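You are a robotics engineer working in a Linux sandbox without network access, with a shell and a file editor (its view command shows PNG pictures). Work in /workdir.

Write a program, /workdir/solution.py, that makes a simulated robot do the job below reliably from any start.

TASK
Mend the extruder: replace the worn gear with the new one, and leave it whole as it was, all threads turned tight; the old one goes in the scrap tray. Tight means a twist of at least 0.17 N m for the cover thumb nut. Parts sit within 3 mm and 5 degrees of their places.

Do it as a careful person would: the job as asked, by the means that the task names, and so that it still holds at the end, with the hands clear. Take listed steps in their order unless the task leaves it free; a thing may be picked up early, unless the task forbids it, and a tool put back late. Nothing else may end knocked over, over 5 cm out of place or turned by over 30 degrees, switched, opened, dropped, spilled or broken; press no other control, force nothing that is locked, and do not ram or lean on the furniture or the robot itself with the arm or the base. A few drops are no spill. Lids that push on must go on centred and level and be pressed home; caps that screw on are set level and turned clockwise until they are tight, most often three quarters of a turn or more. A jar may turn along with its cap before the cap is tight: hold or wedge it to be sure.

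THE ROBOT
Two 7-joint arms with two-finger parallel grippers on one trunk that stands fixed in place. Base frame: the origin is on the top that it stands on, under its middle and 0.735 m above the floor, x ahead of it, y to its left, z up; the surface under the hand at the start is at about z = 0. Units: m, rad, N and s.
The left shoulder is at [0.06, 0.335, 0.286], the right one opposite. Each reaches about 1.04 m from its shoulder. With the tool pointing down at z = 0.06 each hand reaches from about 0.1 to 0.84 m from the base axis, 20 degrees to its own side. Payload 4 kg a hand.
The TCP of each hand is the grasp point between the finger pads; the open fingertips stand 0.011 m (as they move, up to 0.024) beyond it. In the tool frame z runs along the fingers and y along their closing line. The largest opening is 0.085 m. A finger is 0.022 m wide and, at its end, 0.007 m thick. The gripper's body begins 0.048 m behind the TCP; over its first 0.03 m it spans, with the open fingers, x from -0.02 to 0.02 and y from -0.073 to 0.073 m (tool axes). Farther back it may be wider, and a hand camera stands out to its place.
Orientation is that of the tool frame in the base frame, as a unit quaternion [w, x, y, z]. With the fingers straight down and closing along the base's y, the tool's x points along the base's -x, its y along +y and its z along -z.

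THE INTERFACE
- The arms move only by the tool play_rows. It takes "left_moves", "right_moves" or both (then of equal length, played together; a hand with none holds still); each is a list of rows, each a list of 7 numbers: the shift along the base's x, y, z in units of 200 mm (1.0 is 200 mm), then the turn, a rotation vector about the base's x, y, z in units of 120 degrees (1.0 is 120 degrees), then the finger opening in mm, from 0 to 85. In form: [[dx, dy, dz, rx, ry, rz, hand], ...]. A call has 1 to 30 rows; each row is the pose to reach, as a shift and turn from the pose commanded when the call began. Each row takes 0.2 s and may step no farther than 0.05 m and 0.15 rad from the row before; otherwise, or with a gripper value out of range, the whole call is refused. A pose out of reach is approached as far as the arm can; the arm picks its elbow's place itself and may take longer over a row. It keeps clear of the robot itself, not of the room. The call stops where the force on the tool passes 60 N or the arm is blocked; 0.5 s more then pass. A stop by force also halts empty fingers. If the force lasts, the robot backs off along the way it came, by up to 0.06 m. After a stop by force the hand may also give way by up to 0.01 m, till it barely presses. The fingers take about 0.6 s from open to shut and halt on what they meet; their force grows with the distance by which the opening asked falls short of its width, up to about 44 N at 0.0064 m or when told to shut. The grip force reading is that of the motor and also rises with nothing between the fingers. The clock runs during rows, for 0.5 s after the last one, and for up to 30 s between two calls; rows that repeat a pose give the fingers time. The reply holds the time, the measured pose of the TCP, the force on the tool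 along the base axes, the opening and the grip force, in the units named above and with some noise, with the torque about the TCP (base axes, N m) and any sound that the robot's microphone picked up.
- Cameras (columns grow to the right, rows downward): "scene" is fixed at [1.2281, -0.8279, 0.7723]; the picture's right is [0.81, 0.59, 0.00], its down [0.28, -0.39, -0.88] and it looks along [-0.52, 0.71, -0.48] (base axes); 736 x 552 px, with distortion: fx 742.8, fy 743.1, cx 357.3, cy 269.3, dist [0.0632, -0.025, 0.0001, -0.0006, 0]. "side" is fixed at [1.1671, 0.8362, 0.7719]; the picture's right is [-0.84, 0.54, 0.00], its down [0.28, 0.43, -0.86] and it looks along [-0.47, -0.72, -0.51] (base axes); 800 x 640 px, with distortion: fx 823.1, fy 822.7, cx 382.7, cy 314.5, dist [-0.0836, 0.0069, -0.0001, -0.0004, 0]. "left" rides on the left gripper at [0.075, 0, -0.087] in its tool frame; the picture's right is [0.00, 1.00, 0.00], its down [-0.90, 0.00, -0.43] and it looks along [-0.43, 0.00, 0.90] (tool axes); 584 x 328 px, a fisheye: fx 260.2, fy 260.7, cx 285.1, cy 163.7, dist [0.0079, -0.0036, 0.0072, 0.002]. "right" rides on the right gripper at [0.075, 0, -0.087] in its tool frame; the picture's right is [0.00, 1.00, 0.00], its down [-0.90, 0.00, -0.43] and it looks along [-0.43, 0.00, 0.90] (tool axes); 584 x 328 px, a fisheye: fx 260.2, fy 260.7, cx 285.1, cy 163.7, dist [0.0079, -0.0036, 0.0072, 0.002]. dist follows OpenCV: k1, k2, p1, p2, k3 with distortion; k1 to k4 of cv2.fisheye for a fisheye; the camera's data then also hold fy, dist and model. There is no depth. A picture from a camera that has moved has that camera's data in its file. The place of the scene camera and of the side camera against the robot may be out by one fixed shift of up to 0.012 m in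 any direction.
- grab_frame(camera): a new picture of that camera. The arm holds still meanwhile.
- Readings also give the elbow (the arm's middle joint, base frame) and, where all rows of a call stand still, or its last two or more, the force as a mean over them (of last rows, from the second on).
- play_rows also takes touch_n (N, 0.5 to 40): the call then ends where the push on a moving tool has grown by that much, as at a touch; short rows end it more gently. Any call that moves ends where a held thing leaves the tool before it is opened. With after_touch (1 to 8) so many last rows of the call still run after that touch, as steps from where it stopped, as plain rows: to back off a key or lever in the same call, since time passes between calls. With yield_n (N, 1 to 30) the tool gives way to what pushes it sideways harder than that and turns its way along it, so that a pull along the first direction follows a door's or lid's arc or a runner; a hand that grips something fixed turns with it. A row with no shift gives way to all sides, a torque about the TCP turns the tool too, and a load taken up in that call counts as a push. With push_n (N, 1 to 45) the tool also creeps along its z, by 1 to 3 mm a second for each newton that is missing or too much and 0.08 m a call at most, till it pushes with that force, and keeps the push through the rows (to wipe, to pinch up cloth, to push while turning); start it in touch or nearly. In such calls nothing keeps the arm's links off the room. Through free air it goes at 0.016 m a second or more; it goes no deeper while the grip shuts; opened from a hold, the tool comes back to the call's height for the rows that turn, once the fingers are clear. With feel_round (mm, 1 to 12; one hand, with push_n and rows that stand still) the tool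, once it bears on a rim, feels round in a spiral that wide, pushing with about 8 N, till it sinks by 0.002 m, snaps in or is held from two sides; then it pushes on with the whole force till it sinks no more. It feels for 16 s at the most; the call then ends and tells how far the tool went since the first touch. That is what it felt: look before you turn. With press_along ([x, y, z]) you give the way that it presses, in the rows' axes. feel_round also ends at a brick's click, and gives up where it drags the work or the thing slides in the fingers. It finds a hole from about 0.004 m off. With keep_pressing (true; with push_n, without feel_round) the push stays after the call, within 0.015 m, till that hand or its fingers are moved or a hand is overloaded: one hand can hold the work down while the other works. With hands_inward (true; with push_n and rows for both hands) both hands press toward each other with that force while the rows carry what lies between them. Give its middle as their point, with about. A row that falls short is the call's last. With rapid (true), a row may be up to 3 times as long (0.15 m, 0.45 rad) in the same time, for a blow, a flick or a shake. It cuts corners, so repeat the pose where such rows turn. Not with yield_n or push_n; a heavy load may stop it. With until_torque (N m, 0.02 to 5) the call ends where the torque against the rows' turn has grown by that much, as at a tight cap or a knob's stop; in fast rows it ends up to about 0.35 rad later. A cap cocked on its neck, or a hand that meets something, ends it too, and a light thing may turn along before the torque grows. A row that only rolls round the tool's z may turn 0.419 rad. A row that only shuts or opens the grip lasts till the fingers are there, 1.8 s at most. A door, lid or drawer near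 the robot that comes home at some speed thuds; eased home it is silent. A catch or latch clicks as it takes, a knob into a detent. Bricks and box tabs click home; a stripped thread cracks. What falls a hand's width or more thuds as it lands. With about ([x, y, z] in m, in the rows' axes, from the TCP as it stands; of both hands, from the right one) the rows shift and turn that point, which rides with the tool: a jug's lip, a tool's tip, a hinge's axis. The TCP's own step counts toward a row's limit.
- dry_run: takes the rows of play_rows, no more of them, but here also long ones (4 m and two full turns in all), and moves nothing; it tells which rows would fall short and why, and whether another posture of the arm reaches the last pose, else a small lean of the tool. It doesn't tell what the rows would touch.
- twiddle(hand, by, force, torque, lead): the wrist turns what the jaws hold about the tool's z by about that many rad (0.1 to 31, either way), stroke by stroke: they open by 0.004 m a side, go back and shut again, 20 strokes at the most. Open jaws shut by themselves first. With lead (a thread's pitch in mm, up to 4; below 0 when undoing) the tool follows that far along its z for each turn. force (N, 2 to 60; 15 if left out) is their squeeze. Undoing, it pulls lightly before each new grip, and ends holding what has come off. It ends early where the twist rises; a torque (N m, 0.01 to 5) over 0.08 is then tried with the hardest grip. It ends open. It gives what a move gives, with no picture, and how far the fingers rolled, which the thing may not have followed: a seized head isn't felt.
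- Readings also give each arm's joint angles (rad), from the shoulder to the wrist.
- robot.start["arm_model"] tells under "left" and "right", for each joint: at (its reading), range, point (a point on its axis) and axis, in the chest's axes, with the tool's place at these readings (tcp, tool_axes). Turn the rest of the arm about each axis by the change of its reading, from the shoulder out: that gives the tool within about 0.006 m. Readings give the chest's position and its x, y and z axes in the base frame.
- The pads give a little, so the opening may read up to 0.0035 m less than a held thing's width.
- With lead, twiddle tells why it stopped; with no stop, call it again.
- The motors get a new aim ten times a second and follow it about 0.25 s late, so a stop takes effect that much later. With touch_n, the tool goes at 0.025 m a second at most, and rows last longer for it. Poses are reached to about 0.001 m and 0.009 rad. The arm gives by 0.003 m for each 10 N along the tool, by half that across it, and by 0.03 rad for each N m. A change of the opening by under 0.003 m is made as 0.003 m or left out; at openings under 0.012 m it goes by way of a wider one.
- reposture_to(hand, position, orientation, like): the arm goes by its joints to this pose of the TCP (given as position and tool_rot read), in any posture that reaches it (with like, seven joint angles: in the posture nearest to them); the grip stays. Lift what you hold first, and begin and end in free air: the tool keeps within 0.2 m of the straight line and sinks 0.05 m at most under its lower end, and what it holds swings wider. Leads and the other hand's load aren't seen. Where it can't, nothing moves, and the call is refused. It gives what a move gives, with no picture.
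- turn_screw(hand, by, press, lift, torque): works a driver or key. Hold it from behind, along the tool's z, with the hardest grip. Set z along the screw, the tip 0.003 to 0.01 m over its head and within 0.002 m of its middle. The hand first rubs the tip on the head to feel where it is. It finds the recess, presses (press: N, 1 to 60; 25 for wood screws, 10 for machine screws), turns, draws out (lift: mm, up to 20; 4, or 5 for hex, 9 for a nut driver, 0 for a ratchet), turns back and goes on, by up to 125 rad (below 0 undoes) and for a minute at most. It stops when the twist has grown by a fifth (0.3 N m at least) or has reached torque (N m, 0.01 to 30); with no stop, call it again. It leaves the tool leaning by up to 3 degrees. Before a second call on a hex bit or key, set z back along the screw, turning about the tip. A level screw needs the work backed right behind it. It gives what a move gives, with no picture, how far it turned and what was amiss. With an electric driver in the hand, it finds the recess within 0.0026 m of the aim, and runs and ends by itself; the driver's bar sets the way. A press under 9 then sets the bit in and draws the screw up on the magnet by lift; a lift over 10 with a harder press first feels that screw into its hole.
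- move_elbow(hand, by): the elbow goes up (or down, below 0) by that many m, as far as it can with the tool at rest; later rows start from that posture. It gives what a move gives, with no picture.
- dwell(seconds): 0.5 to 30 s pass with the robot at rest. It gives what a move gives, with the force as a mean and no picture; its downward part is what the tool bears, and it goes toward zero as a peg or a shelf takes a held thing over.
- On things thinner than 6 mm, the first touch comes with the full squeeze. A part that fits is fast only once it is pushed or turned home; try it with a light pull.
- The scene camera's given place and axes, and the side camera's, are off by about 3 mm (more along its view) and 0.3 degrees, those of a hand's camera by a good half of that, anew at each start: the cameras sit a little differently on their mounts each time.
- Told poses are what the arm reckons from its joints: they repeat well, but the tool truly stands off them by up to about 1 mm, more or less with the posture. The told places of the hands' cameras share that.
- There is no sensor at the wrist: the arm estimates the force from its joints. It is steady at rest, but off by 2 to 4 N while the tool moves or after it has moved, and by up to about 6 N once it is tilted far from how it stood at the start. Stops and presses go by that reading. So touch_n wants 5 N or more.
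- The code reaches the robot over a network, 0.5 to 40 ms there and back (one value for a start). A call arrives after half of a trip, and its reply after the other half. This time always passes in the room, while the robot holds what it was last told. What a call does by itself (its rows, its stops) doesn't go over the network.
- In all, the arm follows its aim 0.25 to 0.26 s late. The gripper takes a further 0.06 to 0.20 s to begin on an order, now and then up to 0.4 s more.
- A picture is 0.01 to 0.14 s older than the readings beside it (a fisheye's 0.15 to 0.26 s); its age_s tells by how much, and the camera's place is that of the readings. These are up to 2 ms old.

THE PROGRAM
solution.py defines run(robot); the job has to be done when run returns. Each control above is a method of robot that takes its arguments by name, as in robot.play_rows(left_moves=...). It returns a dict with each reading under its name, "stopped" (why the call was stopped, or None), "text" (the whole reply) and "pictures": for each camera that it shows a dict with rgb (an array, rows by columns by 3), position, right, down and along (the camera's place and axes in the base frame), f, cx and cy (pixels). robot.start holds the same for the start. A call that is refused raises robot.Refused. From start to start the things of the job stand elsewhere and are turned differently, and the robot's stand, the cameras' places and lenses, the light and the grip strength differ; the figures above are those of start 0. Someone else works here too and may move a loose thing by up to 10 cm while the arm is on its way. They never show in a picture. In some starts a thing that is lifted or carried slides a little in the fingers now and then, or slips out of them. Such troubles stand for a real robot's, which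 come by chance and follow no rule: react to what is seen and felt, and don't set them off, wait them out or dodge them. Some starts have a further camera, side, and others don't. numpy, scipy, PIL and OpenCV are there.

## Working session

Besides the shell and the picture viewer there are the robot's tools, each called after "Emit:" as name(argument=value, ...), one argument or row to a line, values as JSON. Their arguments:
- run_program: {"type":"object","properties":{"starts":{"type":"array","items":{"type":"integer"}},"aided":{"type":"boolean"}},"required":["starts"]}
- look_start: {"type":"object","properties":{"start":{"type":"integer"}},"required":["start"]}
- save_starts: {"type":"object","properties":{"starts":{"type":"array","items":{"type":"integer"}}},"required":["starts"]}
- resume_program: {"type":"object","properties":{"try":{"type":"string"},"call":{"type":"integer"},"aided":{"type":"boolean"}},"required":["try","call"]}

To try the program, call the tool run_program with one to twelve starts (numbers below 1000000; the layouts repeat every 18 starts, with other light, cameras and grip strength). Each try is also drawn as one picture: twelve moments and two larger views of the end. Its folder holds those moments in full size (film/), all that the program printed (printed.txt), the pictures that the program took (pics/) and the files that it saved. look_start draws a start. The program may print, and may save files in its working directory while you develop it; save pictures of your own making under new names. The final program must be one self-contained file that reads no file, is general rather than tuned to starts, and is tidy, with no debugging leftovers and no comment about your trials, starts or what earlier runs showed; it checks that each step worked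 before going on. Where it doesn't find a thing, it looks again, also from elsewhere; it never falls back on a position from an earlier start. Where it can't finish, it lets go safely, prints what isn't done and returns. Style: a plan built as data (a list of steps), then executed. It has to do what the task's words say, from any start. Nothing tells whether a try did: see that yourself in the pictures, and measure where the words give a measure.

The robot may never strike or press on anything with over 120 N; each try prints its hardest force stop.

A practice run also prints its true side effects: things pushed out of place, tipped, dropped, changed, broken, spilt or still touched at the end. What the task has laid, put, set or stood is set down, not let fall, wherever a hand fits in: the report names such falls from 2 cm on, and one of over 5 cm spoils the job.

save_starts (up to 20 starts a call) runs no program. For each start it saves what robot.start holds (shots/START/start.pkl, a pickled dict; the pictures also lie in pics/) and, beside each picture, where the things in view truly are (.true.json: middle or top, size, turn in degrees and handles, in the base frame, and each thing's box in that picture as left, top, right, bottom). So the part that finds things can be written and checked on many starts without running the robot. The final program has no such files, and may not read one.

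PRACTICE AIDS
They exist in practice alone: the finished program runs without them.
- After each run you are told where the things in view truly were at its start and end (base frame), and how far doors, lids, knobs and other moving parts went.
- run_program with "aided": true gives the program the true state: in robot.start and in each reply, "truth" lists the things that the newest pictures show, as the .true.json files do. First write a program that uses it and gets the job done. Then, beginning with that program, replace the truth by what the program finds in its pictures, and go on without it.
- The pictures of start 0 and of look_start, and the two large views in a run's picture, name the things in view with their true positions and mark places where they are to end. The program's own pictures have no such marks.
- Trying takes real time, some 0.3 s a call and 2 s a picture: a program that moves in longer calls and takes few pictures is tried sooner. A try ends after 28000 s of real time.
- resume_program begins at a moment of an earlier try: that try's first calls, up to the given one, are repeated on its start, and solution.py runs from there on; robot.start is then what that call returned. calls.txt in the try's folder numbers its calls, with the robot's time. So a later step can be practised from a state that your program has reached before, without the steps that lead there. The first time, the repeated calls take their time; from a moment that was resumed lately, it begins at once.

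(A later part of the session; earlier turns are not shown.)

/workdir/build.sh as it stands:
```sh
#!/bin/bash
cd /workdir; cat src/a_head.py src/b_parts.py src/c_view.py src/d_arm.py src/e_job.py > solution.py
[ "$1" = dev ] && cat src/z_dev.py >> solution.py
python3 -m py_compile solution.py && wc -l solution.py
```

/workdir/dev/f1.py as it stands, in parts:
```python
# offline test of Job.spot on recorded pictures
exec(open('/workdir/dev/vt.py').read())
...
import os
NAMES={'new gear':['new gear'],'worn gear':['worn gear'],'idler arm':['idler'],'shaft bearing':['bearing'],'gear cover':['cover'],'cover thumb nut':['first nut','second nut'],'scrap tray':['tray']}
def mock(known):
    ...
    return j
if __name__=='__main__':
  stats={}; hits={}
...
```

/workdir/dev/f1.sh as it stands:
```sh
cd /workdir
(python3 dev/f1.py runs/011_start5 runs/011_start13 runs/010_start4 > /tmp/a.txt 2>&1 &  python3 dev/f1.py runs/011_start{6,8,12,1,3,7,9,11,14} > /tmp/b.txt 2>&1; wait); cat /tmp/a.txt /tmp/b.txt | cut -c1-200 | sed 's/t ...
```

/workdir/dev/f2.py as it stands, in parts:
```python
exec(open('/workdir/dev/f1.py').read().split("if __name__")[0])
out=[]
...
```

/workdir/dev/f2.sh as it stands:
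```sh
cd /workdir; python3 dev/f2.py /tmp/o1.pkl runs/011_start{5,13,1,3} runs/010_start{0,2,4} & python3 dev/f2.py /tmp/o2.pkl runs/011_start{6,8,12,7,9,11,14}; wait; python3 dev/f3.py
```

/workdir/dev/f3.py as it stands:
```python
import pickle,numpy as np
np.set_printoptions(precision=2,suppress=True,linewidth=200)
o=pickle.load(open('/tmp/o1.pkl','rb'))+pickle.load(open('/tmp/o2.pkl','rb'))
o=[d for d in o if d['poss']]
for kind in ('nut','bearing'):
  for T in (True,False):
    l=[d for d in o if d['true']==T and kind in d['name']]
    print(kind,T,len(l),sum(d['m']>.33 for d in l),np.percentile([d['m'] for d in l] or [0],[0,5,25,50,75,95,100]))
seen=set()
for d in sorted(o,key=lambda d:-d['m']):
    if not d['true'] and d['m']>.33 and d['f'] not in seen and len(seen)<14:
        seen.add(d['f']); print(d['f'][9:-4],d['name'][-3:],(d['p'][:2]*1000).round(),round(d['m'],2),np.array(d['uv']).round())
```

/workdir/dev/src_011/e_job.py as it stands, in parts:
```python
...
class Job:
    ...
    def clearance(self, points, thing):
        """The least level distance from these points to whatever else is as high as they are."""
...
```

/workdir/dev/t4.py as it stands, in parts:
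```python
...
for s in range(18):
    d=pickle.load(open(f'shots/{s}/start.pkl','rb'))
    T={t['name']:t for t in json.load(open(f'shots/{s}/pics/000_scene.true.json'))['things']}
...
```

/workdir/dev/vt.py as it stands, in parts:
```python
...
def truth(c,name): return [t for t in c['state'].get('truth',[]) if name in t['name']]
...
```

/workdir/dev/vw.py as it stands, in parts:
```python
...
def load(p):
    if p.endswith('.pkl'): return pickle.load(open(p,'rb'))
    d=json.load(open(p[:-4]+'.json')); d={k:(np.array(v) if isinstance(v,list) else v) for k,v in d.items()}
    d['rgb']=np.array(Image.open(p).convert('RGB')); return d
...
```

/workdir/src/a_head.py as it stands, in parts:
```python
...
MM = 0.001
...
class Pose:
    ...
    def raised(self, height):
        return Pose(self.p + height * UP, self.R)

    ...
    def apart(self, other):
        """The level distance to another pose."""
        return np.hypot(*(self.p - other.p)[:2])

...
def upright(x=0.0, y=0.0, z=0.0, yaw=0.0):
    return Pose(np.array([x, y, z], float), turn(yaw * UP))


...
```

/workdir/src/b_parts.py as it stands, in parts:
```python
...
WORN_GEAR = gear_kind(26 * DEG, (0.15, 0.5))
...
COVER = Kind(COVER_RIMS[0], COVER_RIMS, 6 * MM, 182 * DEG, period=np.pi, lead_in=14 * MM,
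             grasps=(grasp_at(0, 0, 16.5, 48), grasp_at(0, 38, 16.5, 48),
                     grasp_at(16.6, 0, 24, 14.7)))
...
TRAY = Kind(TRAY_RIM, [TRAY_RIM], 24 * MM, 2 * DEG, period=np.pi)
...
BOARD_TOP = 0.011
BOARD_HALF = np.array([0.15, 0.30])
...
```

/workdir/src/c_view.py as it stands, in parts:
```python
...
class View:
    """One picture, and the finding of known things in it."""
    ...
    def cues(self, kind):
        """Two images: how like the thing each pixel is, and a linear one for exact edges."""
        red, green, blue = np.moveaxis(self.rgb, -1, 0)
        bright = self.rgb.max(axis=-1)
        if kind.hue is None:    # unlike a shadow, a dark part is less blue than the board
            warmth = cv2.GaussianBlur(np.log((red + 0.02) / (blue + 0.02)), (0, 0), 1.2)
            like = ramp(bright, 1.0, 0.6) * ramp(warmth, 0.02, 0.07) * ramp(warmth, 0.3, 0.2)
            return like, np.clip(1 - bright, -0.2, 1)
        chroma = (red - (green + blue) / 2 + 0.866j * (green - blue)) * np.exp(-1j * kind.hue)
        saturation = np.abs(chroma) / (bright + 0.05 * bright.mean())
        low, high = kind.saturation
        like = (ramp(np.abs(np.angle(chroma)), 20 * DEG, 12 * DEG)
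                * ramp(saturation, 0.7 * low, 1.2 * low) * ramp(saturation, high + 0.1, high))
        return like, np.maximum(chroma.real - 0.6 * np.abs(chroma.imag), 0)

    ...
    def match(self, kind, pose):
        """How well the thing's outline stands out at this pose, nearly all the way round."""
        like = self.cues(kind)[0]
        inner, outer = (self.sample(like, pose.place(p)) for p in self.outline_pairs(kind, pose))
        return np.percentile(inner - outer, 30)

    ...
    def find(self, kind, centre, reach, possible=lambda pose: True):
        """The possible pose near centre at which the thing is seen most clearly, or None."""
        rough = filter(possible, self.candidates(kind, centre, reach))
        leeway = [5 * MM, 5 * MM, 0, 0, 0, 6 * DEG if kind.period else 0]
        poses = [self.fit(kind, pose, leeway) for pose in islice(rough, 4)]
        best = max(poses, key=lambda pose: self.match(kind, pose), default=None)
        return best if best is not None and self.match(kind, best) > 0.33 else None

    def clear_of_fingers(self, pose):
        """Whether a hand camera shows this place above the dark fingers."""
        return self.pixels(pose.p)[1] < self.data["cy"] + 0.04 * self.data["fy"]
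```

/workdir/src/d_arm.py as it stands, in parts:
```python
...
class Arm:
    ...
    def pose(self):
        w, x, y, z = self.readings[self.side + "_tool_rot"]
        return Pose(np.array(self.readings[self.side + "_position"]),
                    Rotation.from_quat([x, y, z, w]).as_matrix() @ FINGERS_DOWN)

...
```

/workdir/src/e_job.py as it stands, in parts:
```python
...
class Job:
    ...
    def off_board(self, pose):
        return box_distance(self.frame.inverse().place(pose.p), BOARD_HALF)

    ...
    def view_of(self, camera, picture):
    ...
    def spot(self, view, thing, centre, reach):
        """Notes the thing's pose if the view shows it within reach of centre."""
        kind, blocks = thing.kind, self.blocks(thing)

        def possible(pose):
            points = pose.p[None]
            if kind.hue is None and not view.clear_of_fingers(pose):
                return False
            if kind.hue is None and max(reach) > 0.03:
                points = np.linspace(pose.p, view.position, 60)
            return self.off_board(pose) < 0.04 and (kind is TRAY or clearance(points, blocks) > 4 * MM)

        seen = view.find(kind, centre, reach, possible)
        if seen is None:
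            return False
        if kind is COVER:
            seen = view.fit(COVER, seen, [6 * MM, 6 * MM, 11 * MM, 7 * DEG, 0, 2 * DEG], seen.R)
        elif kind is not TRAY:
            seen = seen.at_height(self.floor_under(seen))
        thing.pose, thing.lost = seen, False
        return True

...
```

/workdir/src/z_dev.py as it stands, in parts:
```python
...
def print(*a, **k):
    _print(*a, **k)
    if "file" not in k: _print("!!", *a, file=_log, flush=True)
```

View /workdir/v/a.png

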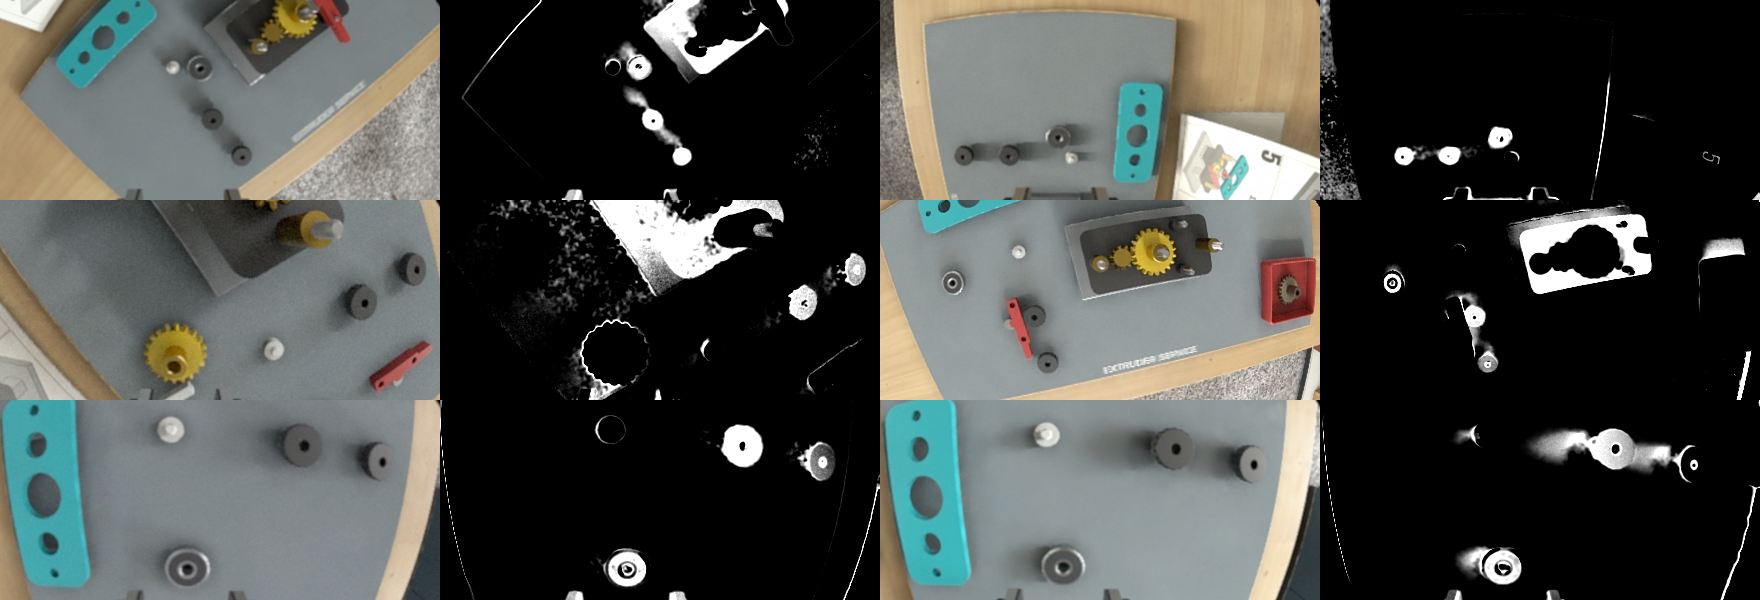

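```bash
cd /workdir; sed -i 's/like = ramp(bright, 1.0, 0.6) \*/like = ramp(bright, 1.25, 0.9) */' src/c_view.py; cat >> dev/f3.py <<'E'
l=[d for d in o if d['true'] and d['hz']<.1 and abs(d['uv'][0]-288)<25]
print('hover',len(l),np.percentile([d['m'] for d in l],[0,5,25,50]))
for d in sorted(o,key=lambda d:d['m']):
    if d['true'] and d['m']<.55: print('T',d['f'][9:-4],d['name'][-3:],(d['p'][:2]*1000).round(),round(d['m'],2),np.array(d['uv']).round())
E
bash dev/f2.sh
```

```text
nut True 209 204 [0.25 0.56 0.91 1.   1.   1.   1.  ]
nut False 91 23 [0.2  0.21 0.26 0.28 0.32 0.42 0.47]
bearing True 62 62 [0.39 0.68 0.81 0.91 1.   1.   1.  ]
bearing False 57 12 [0.2  0.2  0.23 0.26 0.3  0.39 0.58]
start8/p033 ing [756.  70.] 0.58 [571. 102.]
start0/p017 nut [587. 167.] 0.47 [361.  21.]
start0/p014 nut [ 663. -195.] 0.47 [517. 131.]
start2/p012 nut [586. 244.] 0.44 [404.  20.]
start13/p032 ing [440. 142.] 0.43 [227. 113.]
start14/p026 ing [540. 172.] 0.4 [471.  17.]
start13/p049 nut [443. 143.] 0.39 [176.  49.]
start13/p107 nut [ 438. -100.] 0.39 [249.  12.]
start7/p015 ing [ 755. -160.] 0.38 [539.  29.]
start13/p110 nut [ 444. -111.] 0.36 [255. 165.]
start13/p087 nut [ 447. -104.] 0.34 [119.  35.]
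start13/p039 nut [ 444. -100.] 0.34 [168. 139.]
start4/p026 ing [590. 125.] 0.34 [489.  49.]
start14/p027 ing [699.  82.] 0.34 [561. 127.]
hover 70 [0.73 0.89 1.   1.  ]
T start13/p055 nut [ 615. -198.] 0.25 [484.  77.]
T start14/p014 nut [ 627. -151.] 0.27 [468.  56.]
T start11/p013 nut [ 616. -200.] 0.27 [486. 128.]
T start9/p016 nut [ 675. -200.] 0.28 [464.  61.]
T start2/p010 nut [ 676. -101.] 0.32 [465.  55.]
T start5/p061 ing [ 557. -271.] 0.39 [457. 100.]
T start12/p015 nut [ 628. -298.] 0.48 [468.  57.]
T start3/p015 nut [ 630. -162.] 0.48 [469.  75.]
T start13/p055 nut [ 674. -199.] 0.49 [490.  35.]
T start13/p024 nut [ 615. -200.] 0.51 [478. 130.]
T start13/p102 nut [ 615. -198.] 0.51 [450.  81.]
```

```bash
cd /workdir; sed -i 's/self.match(kind, best) > 0.33/self.match(kind, best) > 0.6/' src/c_view.py; cat > dev/f4.py <<'E'
exec(open('/workdir/dev/f1.py').read().split("if __name__")[0])
for s in map(int,sys.argv[1:]):
    d=pickle.load(open(f'shots/{s}/start.pkl','rb')); line=f'{s:2d}'
    T={}
    for f in glob.glob(f'shots/{s}/pics/*.true.json'):
        x=json.load(open(f)); x=x if isinstance(x,list) else x.get('things',x)
        for t in x: T.setdefault(t['name'],[t])
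    j=mock(T)
    for cam in ('scene','side'):
        pic=d['pictures'][cam]; v0=View(pic,np.median(pic['rgb']))
        p=v0.find(COVER,upright(.55,0,.095),(.25,.4)); line+=f' | {cam} cover '+('  none  ' if p is None else '%2.0f/%.2f'%(p.apart(j.frame)*1000,v0.match(COVER,p)))
        j.white={}; j.arms={}; v=j.view_of(cam,pic)
        for n in ('new gear','tray'):
            th=j.things[n]; true=th.pose; keep={k:t.pose for k,t in j.things.items()}
            for k in ('new gear','tray'): j.things[k].pose=None
            ok=j.spot(v,th,j.frame.raised(BOARD_TOP),BOARD_HALF+.03)
            line+=f' {n[-4:]} '+('%2.0f/%.2f'%(th.pose.apart(true)*1000,v.match(th.kind,th.pose)) if ok else ' none%.1f'%v.match(th.kind,true))
            for k,p in keep.items(): j.things[k].pose=p
    print(line)
E
python3 dev/f4.py 0 1 2 3 4 5 6 7 8 > /tmp/a.txt 2>&1 & python3 dev/f4.py 9 10 11 12 13 14 15 16 17 > /tmp/b.txt 2>&1; wait; cat /tmp/a.txt /tmp/b.txt; sed -i 's/ s\/\\.\[0-9\]\[0-9\] \/ \/g;//' dev/f1.sh; bash dev/f1.sh 200 | grep -v "nut FALSE.*held w\|cover FALSE" | tail -50
```

```text
 0 | scene cover 12/0.92 gear 11/1.00 tray 11/0.98 | side cover  9/0.78 gear  9/1.00 tray  7/1.00
 1 | scene cover  3/0.99 gear  none0.8 tray  4/1.00 | side cover  5/1.00 gear  6/1.00 tray  4/1.00
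 2 | scene cover  6/1.00 gear  4/1.00 tray  5/1.00 | side cover 10/1.00 gear 14/1.00 tray 14/1.00
 3 | scene cover  4/1.00 gear  5/1.00 tray  4/1.00 | side cover  8/1.00 gear  9/1.00 tray  8/1.00
 4 | scene cover  3/1.00 gear  2/1.00 tray  5/1.00 | side cover  4/1.00 gear  3/1.00 tray  3/1.00
 5 | scene cover  5/1.00 gear  6/1.00 tray  6/1.00 | side cover  6/1.00 gear  6/1.00 tray  5/1.00
 6 | scene cover  6/1.00 gear  8/0.71 tray  5/1.00 | side cover  3/1.00 gear  4/1.00 tray  3/1.00
Traceback (most recent call last):
  File "/workdir/dev/f4.py", line 17, in <module>
    line+=f' {n[-4:]} '+('%2.0f/%.2f'%(th.pose.apart(true)*1000,v.match(th.kind,th.pose)) if ok else ' none%.1f'%v.match(th.kind,true))
                                       ~~~~~~~~~~~~~^^^^^^
  File "<string>", line 57, in apart
AttributeError: 'NoneType' object has no attribute 'p'
 9 | scene cover  3/1.00 gear  3/1.00 tray  6/1.00 | side cover 13/1.00 gear 13/0.77 tray 11/1.00
10 | scene cover  3/1.00 gear  6/1.00 tray  5/1.00 | side cover 10/1.00 gear 10/1.00 tray  9/1.00
11 | scene cover 12/1.00 gear 13/1.00 tray 14/0.99 | side cover 10/1.00 gear 11/1.00 tray  9/1.00
12 | scene cover  9/1.00 gear 10/1.00 tray  8/1.00 | side cover  4/1.00 gear  6/1.00 tray  3/1.00
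13 | scene cover  8/0.94 gear  8/0.99 tray  8/1.00 | side cover  5/1.00 gear  6/1.00 tray  4/1.00
14 | scene cover 13/1.00 gear 13/1.00 tray 12/1.00 | side cover 15/1.00 gear 18/0.79 tray 15/1.00
15 | scene cover  6/1.00 gear  8/1.00 tray  6/1.00 | side cover 11/0.82 gear 11/0.99 tray 10/1.00
16 | scene cover  6/1.00 gear  6/1.00 tray  5/1.00 | side cover 15/0.96 gear 13/0.84 tray 13/1.00
17 | scene cover  5/1.00 gear  6/1.00 tray  5/1.00 | side cover  9/1.00 gear 11/1.00 tray  9/1.00
start5/p062.pkl bearing miss (556.00 -272.00 11.00 )  0.07 489 121 held None 0.2s
start5/p062.pkl tray miss (645.00 105.00 11.00 )  0.00 215 30 held None 0.3s
start13/p032.pkl first nut miss (615.00 -200.00 11.00 )  0.09 522 131 held None 0.1s
start13/p047.pkl bearing miss (561.00 -173.00 11.00 )  0.63 280 153 held None 0.2s
start13/p048.pkl bearing miss (561.00 -173.00 11.00 )  0.66 281 136 held None 0.2s
start13/p052.pkl first nut miss (615.00 -200.00 11.00 )  0.48 101 146 held None 0.2s
start13/p052.pkl bearing miss (561.00 -173.00 11.00 )  0.14 107 109 held None 0.2s
start13/p055.pkl first nut miss (615.00 -200.00 11.00 )  0.00 485 77 held None 0.1s
start13/p055.pkl second nut miss (675.00 -201.00 11.00 )  0.20 490 35 held None 0.1s
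start13/p055.pkl bearing miss (561.00 -173.00 11.00 )  -0.00 465 112 held None 0.1s
start13/p062.pkl first nut miss (615.00 -200.00 11.00 )  0.20 101 146 held None 0.1s
start13/p062.pkl bearing miss (561.00 -173.00 11.00 )  0.02 107 109 held None 0.1s
start13/p073.pkl bearing miss (561.00 -173.00 11.00 )  0.37 123 163 held None 0.1s
start13/p080.pkl bearing miss (561.00 -173.00 11.00 )  0.00 151 150 held None 0.2s
start13/p081.pkl bearing miss (561.00 -173.00 11.00 )  0.23 116 150 held None 0.2s
start13/p092.pkl worn gear FALSE (473.00 96.00 15.00 ) (645.89 237.51 0.00 ) 0.00 418 -70 held None 0.2s
start13/p093.pkl bearing miss (561.00 -173.00 11.00 )  0.16 112 133 held None 0.2s
start13/p102.pkl first nut miss (615.00 -200.00 11.00 )  0.07 451 80 held None 0.1s
start13/p102.pkl bearing miss (561.00 -173.00 11.00 )  0.00 429 118 held None 0.1s
start13/p108.pkl bearing miss (561.00 -173.00 11.00 )  0.39 120 158 held None 0.2s
start13/p119.pkl bearing miss (561.00 -173.00 11.00 )  0.34 118 150 held None 0.1s
start4/p025.pkl first nut miss (615.00 -198.00 11.00 )  0.43 289 142 held None 0.1s
start4/p026.pkl first nut miss (615.00 -198.00 11.00 )  0.83 255 113 held None 0.1s
nut {'miss': 9, 'hit': 82, 'none': 109}
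cover {'hit': 57, 'FALSE': 2, 'none': 39}
bearing {'miss': 14, 'hit': 42, 'none': 42}
new gear {'hit': 18, 'none': 3}
tray {'miss': 1, 'hit': 47, 'none': 63}
idler {'hit': 3, 'none': 9}
worn gear {'hit': 49, 'FALSE': 1, 'none': 43}
0.014 [0.61 0.73 0.91]
0.006 [1. 1. 1.]
0.009000000000000001 [0.66 0.73 0.86]
0.025 [0.21 0.93 1.  ]
0.024 [0.92 1.   1.  ]
0.011 [1. 1. 1.]
start8/p008.pkl tray miss (645.00 105.00 11.00 )  0.00 354 34 held None 0.2s
start1/p055.pkl worn gear FALSE (645.00 154.00 15.00 ) (413.00 34.05 0.00 ) 0.00 366 -107 held None 0.2s
nut {'none': 98, 'hit': 12}
cover {'none': 36, 'hit': 6, 'FALSE': 4}
bearing {'none': 41, 'hit': 5}
new gear {'none': 23, 'hit': 11}
tray {'none': 41, 'hit': 28, 'miss': 1}
idler {'none': 32}
worn gear {'none': 35, 'hit': 9, 'FALSE': 1}
0.014 [0.97 0.97 0.99]
0.006 [1. 1. 1.]
0.009000000000000001 [0.6  0.65 0.85]
0.025 [0.65 0.83 1.  ]
0.024 [0.9 1.  1. ]
```

```bash
cd /workdir; python3 - <<'E'
p='src/c_view.py'; s=open(p).read()
s=s.replace("self.match(kind, best) > 0.6","self.match(kind, best) > 0.5")
open(p,'w').write(s)
p='src/e_job.py'; s=open(p).read()
a=s.index("        def possible(pose):"); b=s.index("        seen = view.find(kind, centre, reach, possible)")
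s=s[:a]+'''        def possible(pose):
            points = pose.p[None]
            if self.off_board(pose) > (0 if kind is WORN_GEAR else 0.04):   # it looks like wood
                return False
            if kind.hue is None and not view.clear_of_fingers(pose):
                return False
            if kind.hue is None and max(reach) > 0.03:
                points = np.r_[points, np.linspace(pose.raised(kind.height).p, view.position, 60)]
            return kind is TRAY or clearance(points, blocks) > 4 * MM

'''+s[b:]
open(p,'w').write(s)
E
./build.sh dev
```

```text
1263 solution.py
```

Emit:
run_program(
  starts=[12,10],
  aided=true,
)

```text
start 12: the program ran to its end; ended at 1191 s after 854 calls; force stops 0; side effects: extruder bearing on the floor; picture: runs/013_start12/film.png
truly, at the start (base frame, m): new gear middle [0.431, -0.26, 0.024], turned -127.0 degrees; idler arm middle [0.53, -0.149, 0.086], turned 90.0 degrees; shaft bearing middle [0.52, -0.17, 0.099], turned 90.0 degrees; gear cover middle [0.52, -0.17, 0.098], turned 90.0 degrees; cover thumb nut middle [0.52, -0.222, 0.108], turned 90.0 degrees; cover thumb nut middle [0.52, -0.118, 0.108], turned 90.0 degrees; worn gear middle [0.52, -0.17, 0.082], turned 90.0 degrees; extruder scrap top [0.595, 0.055, 0.015], turned 90.0 degrees; scrap tray middle [0.595, 0.055, 0.023], turned 90.0 degrees; leaflet middle [0.242, -0.174, 0.133], turned 93.0 degrees; extruder body middle [0.52, -0.17, 0.059], turned 90.0 degrees; extruder service board middle [0.52, -0.17, 0.011], turned 90.0 degrees
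truly, at the end (base frame, m): new gear middle [0.507, -0.178, 0.082], turned -116.0 degrees; idler arm middle [0.513, -0.156, 0.086], turned 101.0 degrees; shaft bearing middle [0.385, -1.659, -0.73], turned 153.0 degrees; gear cover middle [0.507, -0.177, 0.098], turned 102.0 degrees; cover thumb nut middle [0.517, -0.229, 0.108], turned 72.0 degrees; cover thumb nut middle [0.522, -0.048, 0.018], turned 18.0 degrees; worn gear middle [0.596, 0.057, 0.028], turned 144.0 degrees; extruder scrap top [0.595, 0.055, 0.015], turned 90.0 degrees; extruder body middle [0.507, -0.178, 0.059], turned 101.0 degrees; leaflet middle [0.242, -0.174, 0.133], turned 93.0 degrees; extruder service board middle [0.521, -0.17, 0.011], turned 90.0 degrees
start thread second nut: the second nut did not go into its seat
start thread second nut: the second nut did not go into its seat
start thread second nut: the second nut did not go into its seat
start thread second nut: the second nut did not go into its seat
start thread second nut: the second nut did not go into its seat
start thread second nut: the second nut did not go into its seat
start thread second nut: the second nut did not go into its seat
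Not done: start thread second nut, tighten second nut, check cover

start 10: the program ran to its end; ended at 832 s after 465 calls; force stops 0; side effects: none; picture: runs/013_start10/film.png
truly, at the start (base frame, m): new gear middle [0.462, -0.02, 0.024], turned -156.0 degrees; idler arm middle [0.58, -0.099, 0.086], turned 90.0 degrees; shaft bearing middle [0.57, -0.12, 0.099], turned 90.0 degrees; gear cover middle [0.57, -0.12, 0.098], turned 90.0 degrees; cover thumb nut middle [0.57, -0.172, 0.108], turned 90.0 degrees; cover thumb nut middle [0.57, -0.068, 0.108], turned 90.0 degrees; worn gear middle [0.57, -0.12, 0.082], turned 90.0 degrees; extruder scrap top [0.573, 0.082, 0.015], turned 106.0 degrees; leaflet middle [0.296, -0.138, 0.133], turned 90.0 degrees; scrap tray middle [0.573, 0.082, 0.023], turned 106.0 degrees; extruder body middle [0.57, -0.12, 0.059], turned 90.0 degrees; extruder service board middle [0.57, -0.12, 0.011], turned 90.0 degrees
truly, at the end (base frame, m): new gear middle [0.57, -0.12, 0.082], turned -164.0 degrees; idler arm middle [0.58, -0.099, 0.086], turned 89.0 degrees; shaft bearing middle [0.57, -0.12, 0.099], turned 90.0 degrees; gear cover middle [0.569, -0.12, 0.098], turned 89.0 degrees; cover thumb nut middle [0.568, -0.172, 0.108], turned 83.0 degrees; cover thumb nut middle [0.57, -0.068, 0.108], turned 111.0 degrees; worn gear middle [0.573, 0.083, 0.028], turned 52.0 degrees; extruder scrap top [0.573, 0.082, 0.015], turned 106.0 degrees; leaflet middle [0.296, -0.138, 0.133], turned 90.0 degrees; extruder body middle [0.569, -0.12, 0.059], turned 89.0 degrees; extruder service board middle [0.57, -0.12, 0.011], turned 90.0 degrees
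The extruder is whole again with its new gear, and the worn gear is in the tray.
```

View /workdir/runs/013_start12/film.png

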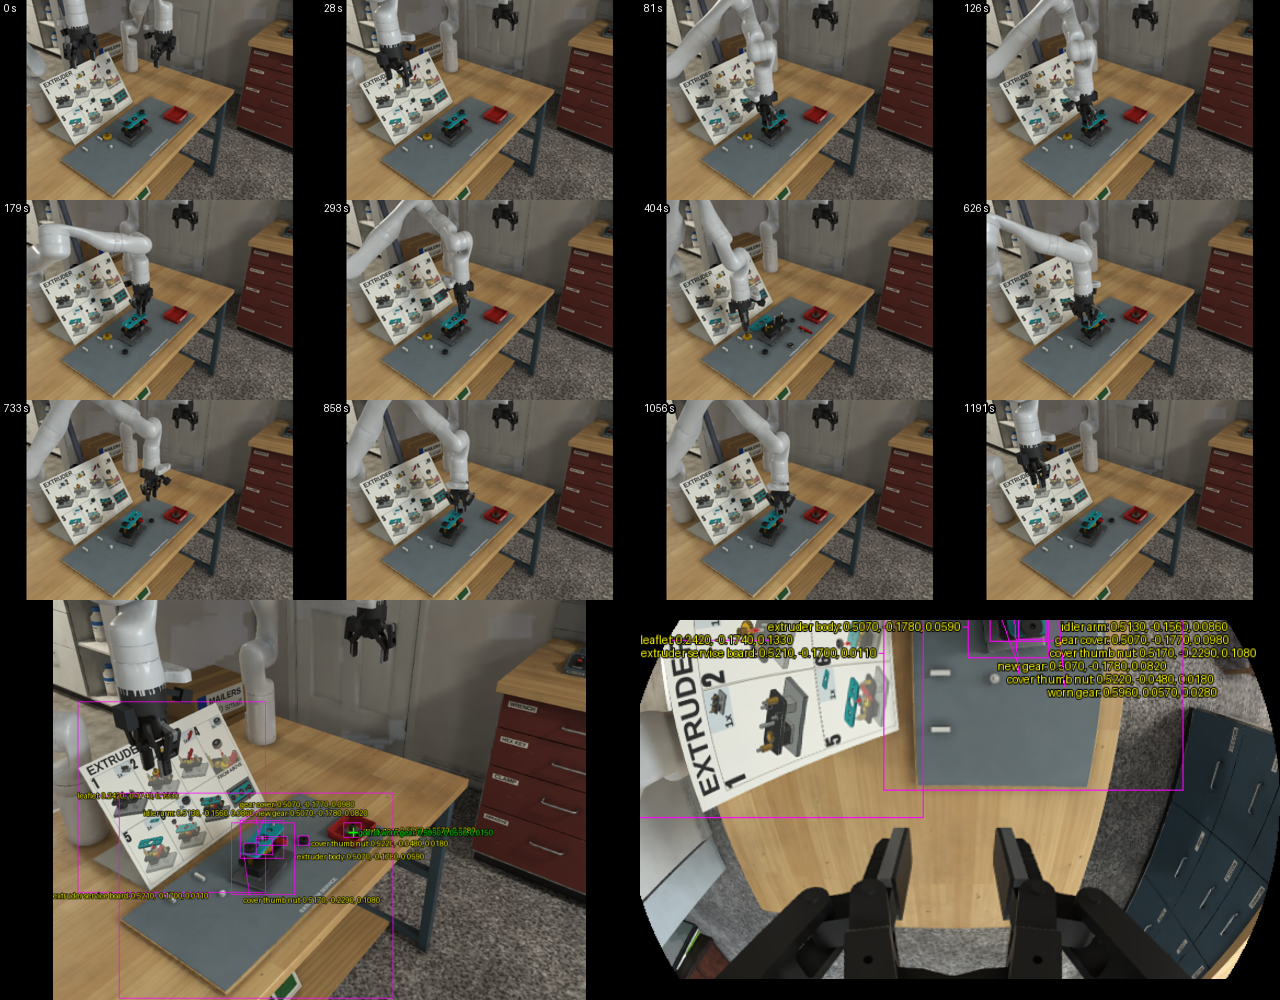

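```bash
cd /workdir; grep -v "^  #\|tug\|feel_down short" runs/013_start12/log.txt | cut -c1-170 | sed 's/ tilt0\.[0-4]//g' | head -120
```

```text
STEP spread arms call 0
STEP find extruder call 3
    = measure_extruder (520.5 -170.0 0.0) yaw-0.0 shift (0.14 -0.06 1.27) white {'scene': array([84.5686 , 94.36819, 97.9711 ], dtype=float32), 'right': array([81
STEP search new gear call 16
    = spot new gear r330 (435.4 -268.8 11.0) yaw2.0 m1.00
STEP search tray call 20
    = spot tray r330 (597.0 47.0 11.0) yaw-89.9 m1.00
STEP remove first nut call 21
    = free_place (42.2 -117.8 11.0) yaw0.0
      truth in hand cover thumb nut (-2.3 0.2 -26.0) tilt 0
    = spot first nut r20 (564.0 -286.2 11.0) yaw-0.0 m1.00
STEP check cover call 88
    = check_cover (520.0 -171.0 0.0) yaw-0.7
STEP remove second nut call 92
    = free_place (2.2 122.2 11.0) yaw0.0
      truth in hand cover thumb nut (-1.1 -0.2 -25.6) tilt 1
    = spot second nut r20 (524.3 -47.3 11.0) yaw-0.8 m1.00
STEP check cover call 167
    = check_cover (519.7 -171.3 0.0) yaw-0.2
STEP remove cover call 171
    = free_place (-106.0 22.0 11.0) yaw0.0
      truth in hand gear cover (-0.2 0.3 -17.3) tilt 0
    = spot cover r20 (414.0 -148.5 11.5) yaw-0.4 tilt0.6 m1.00
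STEP remove bearing call 185
    = free_place (103.0 -17.0 11.0) yaw0.0
      truth in hand shaft bearing (-0.6 0.4 -23.6) tilt 0
    = spot bearing r20 (623.2 -188.8 11.0) yaw-0.3 m0.94
STEP remove idler call 200
    = free_place (86.0 106.0 11.0) yaw0.0
      truth in hand idler arm (4.6 -0.1 -16.1) tilt 0
    = spot idler r20 (606.9 -64.7 11.0) yaw-1.3 m1.00
STEP scrap worn gear call 215
      truth in hand worn gear (-0.9 -0.5 -34.0) tilt 0
    = spot tray r20 (595.9 56.3 11.0) yaw-90.1 m1.00
      truth in hand worn gear (-1.0 -0.6 -33.9) tilt 0
    = spot tray r20 (596.1 55.6 11.0) yaw-90.2 m1.00
      truth in hand worn gear (-1.1 -0.4 -34.0) tilt 0
    = spot worn gear r20 (596.6 56.0 15.0) yaw45.3 m1.00
    = spot tray r20 (596.1 55.0 11.0) yaw-89.9 m1.00
STEP install new gear call 237
    = best_grasp 0 (435.4 -268.8 45.5) yaw-124.0 room 15
    = spot new gear r20 (434.0 -263.0 11.0) yaw7.8 m1.00
    = best_grasp 0 (434.0 -263.0 45.5) yaw-100.2 room 13
    = spot new gear r20 (432.1 -260.5 11.0) yaw16.6 m1.00
    = best_grasp 0 (432.1 -260.5 45.5) yaw-91.4 room 13
    = spot new gear r20 (431.7 -260.4 11.0) yaw15.7 m1.00
      truth in hand new gear (-0.2 0.6 -34.9) tilt 0
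    = grip_seen new gear depth0 (0.2 0.6 -34.7) yaw109.1 was (0.2 0.0 -34.7) yaw108.2
      truth in hand new gear (-1.0 -0.1 -34.5) tilt 0
    = grip_seen new gear depth0 (-0.0 0.3 -34.7) yaw109.2 was (0.2 0.6 -34.7) yaw109.1
      truth in hand new gear (-0.3 -0.0 -34.5) tilt 0
STEP install idler call 262
    = best_grasp 0 (616.4 -64.9 27.5) yaw-91.3 room 22
    = spot idler r20 (606.3 -64.5 11.0) yaw-1.3 m1.00
      truth in hand idler arm (5.3 0.3 -17.1) tilt 0
    = grip_seen idler depth0 (0.6 -9.6 -16.6) yaw90.3 tilt2.0 was (-0.1 -9.7 -16.6) yaw90.1
      truth in hand idler arm (5.7 -0.6 -16.8) tilt 0
    = grip_seen idler depth0 (0.9 -9.0 -16.6) yaw90.1 tilt2.9 was (0.6 -9.6 -16.6) yaw90.3 tilt2.0
      truth in hand idler arm (5.8 0.5 -17.4) tilt 3
STEP install bearing call 281
    = best_grasp 0 (623.2 -188.8 35.5) yaw-90.3 room 19
    = spot bearing r20 (623.3 -189.1 11.0) yaw-0.3 m0.97
      truth in hand shaft bearing (-0.2 -0.5 -24.1) tilt 0
    = grip_seen bearing depth0 (0.1 0.2 -24.5) yaw90.1 was (0.3 -0.2 -24.5) yaw90.1
      truth in hand shaft bearing (0.0 -0.6 -24.1) tilt 0
    = grip_seen bearing depth0 (0.1 0.2 -24.5) yaw90.1 was (0.1 0.2 -24.5) yaw90.1
      truth in hand shaft bearing (-0.2 -0.4 -24.1) tilt 0
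STEP install cover call 297
    = best_grasp 0 (414.0 -148.5 28.0) yaw-90.4 room 15
    = spot cover r20 (414.2 -148.5 12.2) yaw-0.5 tilt0.6 m1.00
      truth in hand gear cover (0.8 -0.3 -21.3) tilt 0
    = grip_seen cover depth0 (0.1 -0.1 -20.2) yaw90.0 tilt0.7 was (0.2 -0.1 -20.2) yaw90.0 tilt0.6
      truth in hand gear cover (-0.1 -0.8 -21.1) tilt 0
    = grip_seen cover depth0 (0.1 0.1 -20.2) yaw90.0 was (0.1 -0.1 -20.2) yaw90.0 tilt0.7
      truth in hand gear cover (0.6 -0.5 -21.2) tilt 0
    = check_cover (519.9 -171.8 0.0) yaw0.1
STEP start thread first nut call 316
    = best_grasp 0 (564.0 -286.2 36.5) yaw-90.0 room 18
    = spot first nut r20 (563.8 -286.2 11.0) yaw-0.0 m1.00
      truth in hand cover thumb nut (-0.5 -0.3 -25.2) tilt 0
    = grip_seen first nut depth0 (0.9 -0.3 -25.1) yaw89.8 was (0.6 -0.1 -25.1) yaw89.8
      truth in hand cover thumb nut (-0.4 -0.5 -25.5) tilt 0
    = grip_seen first nut depth0 (-0.1 -0.1 -25.1) yaw89.8 was (0.9 -0.3 -25.1) yaw89.8
    = grip_seen first nut depth6 (3.4 -0.2 -29.4) yaw89.8 was (0.9 -0.3 -25.1) yaw89.8
      truth in hand cover thumb nut (0.1 0.0 -25.1) tilt 0
      truth in hand cover thumb nut (-0.4 -0.3 -25.2) tilt 0
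    = grip_seen first nut depth0 (3.6 -0.1 -29.4) yaw89.8 was (3.4 -0.2 -29.4) yaw89.8
      truth in hand cover thumb nut (0.3 -0.4 -25.8) tilt 0
      truth in hand cover thumb nut (-0.4 -0.9 -25.2) tilt 0
    = grip_seen first nut depth0 (3.4 -0.2 -29.4) yaw89.8 was (3.6 -0.1 -29.4) yaw89.8
      truth in hand cover thumb nut (0.0 -0.1 -25.0) tilt 0
STEP tighten first nut call 360
    = screw_down undone 4.5
STEP check cover call 406
    = check_cover (520.2 -173.6 0.0) yaw0.3
STEP start thread second nut call 409
    = best_grasp 0 (524.3 -47.3 36.5) yaw-90.8 room 42
    = spot second nut r20 (524.8 -47.1 11.0) yaw-0.8 m0.92
      truth in hand cover thumb nut (0.4 -0.1 -26.6) tilt 8
    = grip_seen second nut depth0 (2.7 -0.1 -25.3) yaw90.2 was (0.5 -0.3 -25.3) yaw90.2
      truth in hand cover thumb nut (0.8 0.2 -26.3) tilt 8
    = grip_seen second nut depth0 (1.9 -0.3 -25.3) yaw90.2 was (2.7 -0.1 -25.3) yaw90.2
    = grip_seen second nut depth6 (4.8 -0.3 -29.1) yaw90.2 was (2.7 -0.1 -25.3) yaw90.2
      truth in hand cover thumb nut (0.3 0.1 -25.8) tilt 8
      truth in hand cover thumb nut (0.6 -0.6 -22.7) tilt 24
    = grip_seen second nut depth0 (11.6 -0.2 -29.1) yaw90.2 was (4.8 -0.3 -29.1) yaw90.2
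    = grip_seen second nut depth6 (5.3 -0.3 -23.1) yaw90.2 was (4.8 -0.3 -29.1) yaw90.2
      truth in hand cover thumb nut (-0.4 -0.6 -22.9) tilt 24
      truth in hand cover thumb nut (0.4 0.1 -22.7) tilt 24
    = grip_seen second nut depth0 (5.4 -0.0 -23.1) yaw90.2 was (5.3 -0.3 -23.1) yaw90.2
      truth in hand cover thumb nut (0.2 0.2 -22.4) tilt 24
      truth in hand cover thumb nut (0.2 -0.8 -22.9) tilt 24
    = grip_seen second nut depth0 (5.1 -0.4 -23.1) yaw90.2 was (5.4 -0.0 -23.1) yaw90.2
      truth in hand cover thumb nut (0.4 -0.5 -23.1) tilt 24
    = free_place (2.2 122.2 11.0) yaw0.0
      truth in hand cover thumb nut (0.3 -0.0 -23.1) tilt 24
    = spot second nut r20 (523.0 -51.2 11.0) yaw-89.5 m0.93
!! start thread second nut: the second nut did not go into its seat
    = best_grasp 0 (523.0 -51.2 36.5) yaw-89.5 room 39
    = spot second nut r20 (523.7 -51.1 11.0) yaw-89.5 m1.00
```

```bash
cd /workdir; python3 - <<'E'
exec(open('/workdir/dev/vt.py').read())
last=None
for f in sorted(glob.glob('runs/013_start12/p*.pkl')):
    c=pickle.load(open(f,'rb')); b=truth(c,'shaft bearing'); e=truth(c,'extruder body')
    s=(b and (b[0]['centre'],b[0]['tilt']), e and (e[0]['centre'][:2],e[0]['yaw']))
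    if s!=last and c['state']['t']>480 and e: print(f[-8:-4],c['state']['t'],s)
    last=s
E
grep -n "sound\|click\|thud\|crack" runs/013_start12/log.txt | cut -c1-260 | head
```

```text
p054 658.9 (([0.52, -0.172, 0.099], 0), ([0.52, -0.172], 90.0))
p059 685.7 (([0.385, -1.659, -0.73], 180), ([0.507, -0.178], 101.0))
578:  #427 t=679.1 r move<catch_thread  (522.2 -126.4 130.8) yaw119.7 tilt0.3 F(-3 -0 0) Tz0.05 o=24.9/40 w=-1.11 ez=0.61 ['heard: thud']
```

```bash
cd /workdir; dev/lg 013_start12 409 436 200 | cut -c3-; python3 dev/vw.py v/a.png 3 2 170,60,400,300 runs/013_start12/p05{4,5,6,7,8,9}.pkl
```

```text
#409 PIC p054 right
  = check_cover (520.2 -173.6 0.0) yaw0.3
EP start thread second nut call 409
  = best_grasp 0 (524.3 -47.3 36.5) yaw-90.8 room 42
#410 r glide  (519.9 -171.4 168.4) yaw-89.8 F(-3 1 -1) Tz0.06 o=36.0/0 w=0.71 ez=0.60 
#411 r glide  (524.7 -47.5 167.7) yaw-91.0 F(-1 -0 -1) Tz0.10 o=39.3/0 w=0.54 ez=0.57 
#412 r glide  (524.3 -47.3 81.5) yaw-91.0 F(-1 0 0) Tz0.06 o=39.3/0 w=0.48 ez=0.54 
#413 PIC p055 right
  = spot second nut r20 (524.8 -47.1 11.0) yaw-0.8 m0.92
#414 r glide  (524.5 -47.3 82.0) yaw-91.0 F(-1 0 0) Tz0.06 o=39.3/0 w=0.48 ez=0.54 
#415 r feel_down {7} (524.6 -47.2 36.3) yaw-91.0 F(-2 2 -0) Tz0.11 o=39.3/0 w=0.44 ez=0.51 
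  = feel_down short -0.2
#416 r set_jaws<close_on  (525.1 -46.7 36.3) yaw-91.0 F(-1 2 -0) Tz0.12 o=25.5/40 w=0.44 ez=0.51 
#417 r glide  (525.1 -46.7 66.6) yaw-91.0 F(-4 1 -1) Tz0.16 o=25.5/40 w=0.47 ez=0.53 
#418 PIC p056 right
    truth in hand cover thumb nut (0.4 -0.1 -26.6) tilt 8
  = grip_seen second nut depth0 (2.7 -0.1 -25.3) yaw90.2
#419 r glide  (524.9 -46.8 168.1) yaw-91.0 F(-2 1 0) Tz0.06 o=25.5/40 w=0.55 ez=0.57 
#420 r roll<travel  (524.6 -46.6 168.6) yaw-172.9 F(-2 -1 -0) Tz0.05 o=25.5/40 w=-0.28 ez=0.61 
#421 r glide  (522.9 -121.7 168.3) yaw180.0 F(-4 -1 -2) Tz0.14 o=25.5/40 w=-0.25 ez=0.63 
#422 PIC p057 right
    truth in hand cover thumb nut (0.8 0.2 -26.3) tilt 8
  = grip_seen second nut depth0 (1.9 -0.3 -25.3) yaw90.2
  = grip_seen second nut depth6 (4.8 -0.3 -29.1) yaw90.2
#423 r glide  (524.4 -121.9 140.8) yaw180.0 F(-3 -0 -0) Tz0.15 o=25.5/40 w=-0.24 ez=0.62 
#424 PIC p058 right
    truth in hand cover thumb nut (0.3 0.1 -25.8) tilt 8
#425 r feel_down {6} (524.7 -121.7 131.9) yaw-179.9 F(-3 0 2) Tz0.11 o=25.5/40 w=-0.24 ez=0.62 
  = feel_down short -3.7
#426 r catch_thread  (525.0 -121.4 131.8) yaw-179.9 F(-3 0 4) Tz0.11 o=25.5/40 w=-0.24 ez=0.62 
#427 r catch_thread  (522.2 -126.4 130.8) yaw119.7 F(-3 -0 0) Tz0.05 o=24.9/40 w=-1.11 ez=0.61 ['heard: thud']
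#428 r catch_thread  (522.0 -126.3 130.5) yaw119.7 F(-3 -0 -0) Tz0.05 o=24.9/40 w=-1.11 ez=0.61 
#429 r tug  (522.5 -125.7 136.1) yaw119.7 F(-3 -0 -2) Tz0.12 o=24.9/39 w=-1.11 ez=0.61 
  = tug True
#430 r insert  (522.4 -126.2 141.4) yaw119.7 F(-3 -0 -2) Tz0.19 o=24.9/39 w=-1.11 ez=0.61 
#431 r glide  (522.0 -125.9 167.9) yaw119.7 F(-2 0 -1) Tz0.09 o=24.9/40 w=-1.14 ez=0.62 
#432 r glide  (524.6 -121.7 168.7) yaw180.0 F(-0 -0 1) Tz0.13 o=24.9/40 w=-0.23 ez=0.63 
#433 PIC p059 right
    truth in hand cover thumb nut (0.6 -0.6 -22.7) tilt 24
  = grip_seen second nut depth0 (11.6 -0.2 -29.1) yaw90.2
  = grip_seen second nut depth6 (5.3 -0.3 -23.1) yaw90.2
#434 r glide  (524.6 -121.7 134.9) yaw180.0 F(-2 -0 0) Tz0.14 o=24.9/40 w=-0.22 ez=0.62 
#435 PIC p060 right
    truth in hand cover thumb nut (-0.4 -0.6 -22.9) tilt 24
#436 r feel_down {6} (525.3 -121.9 124.6) yaw180.0 F(-2 -0 1) Tz0.15 o=24.9/40 w=-0.21 ez=0.62 
  = feel_down short -5.0
```

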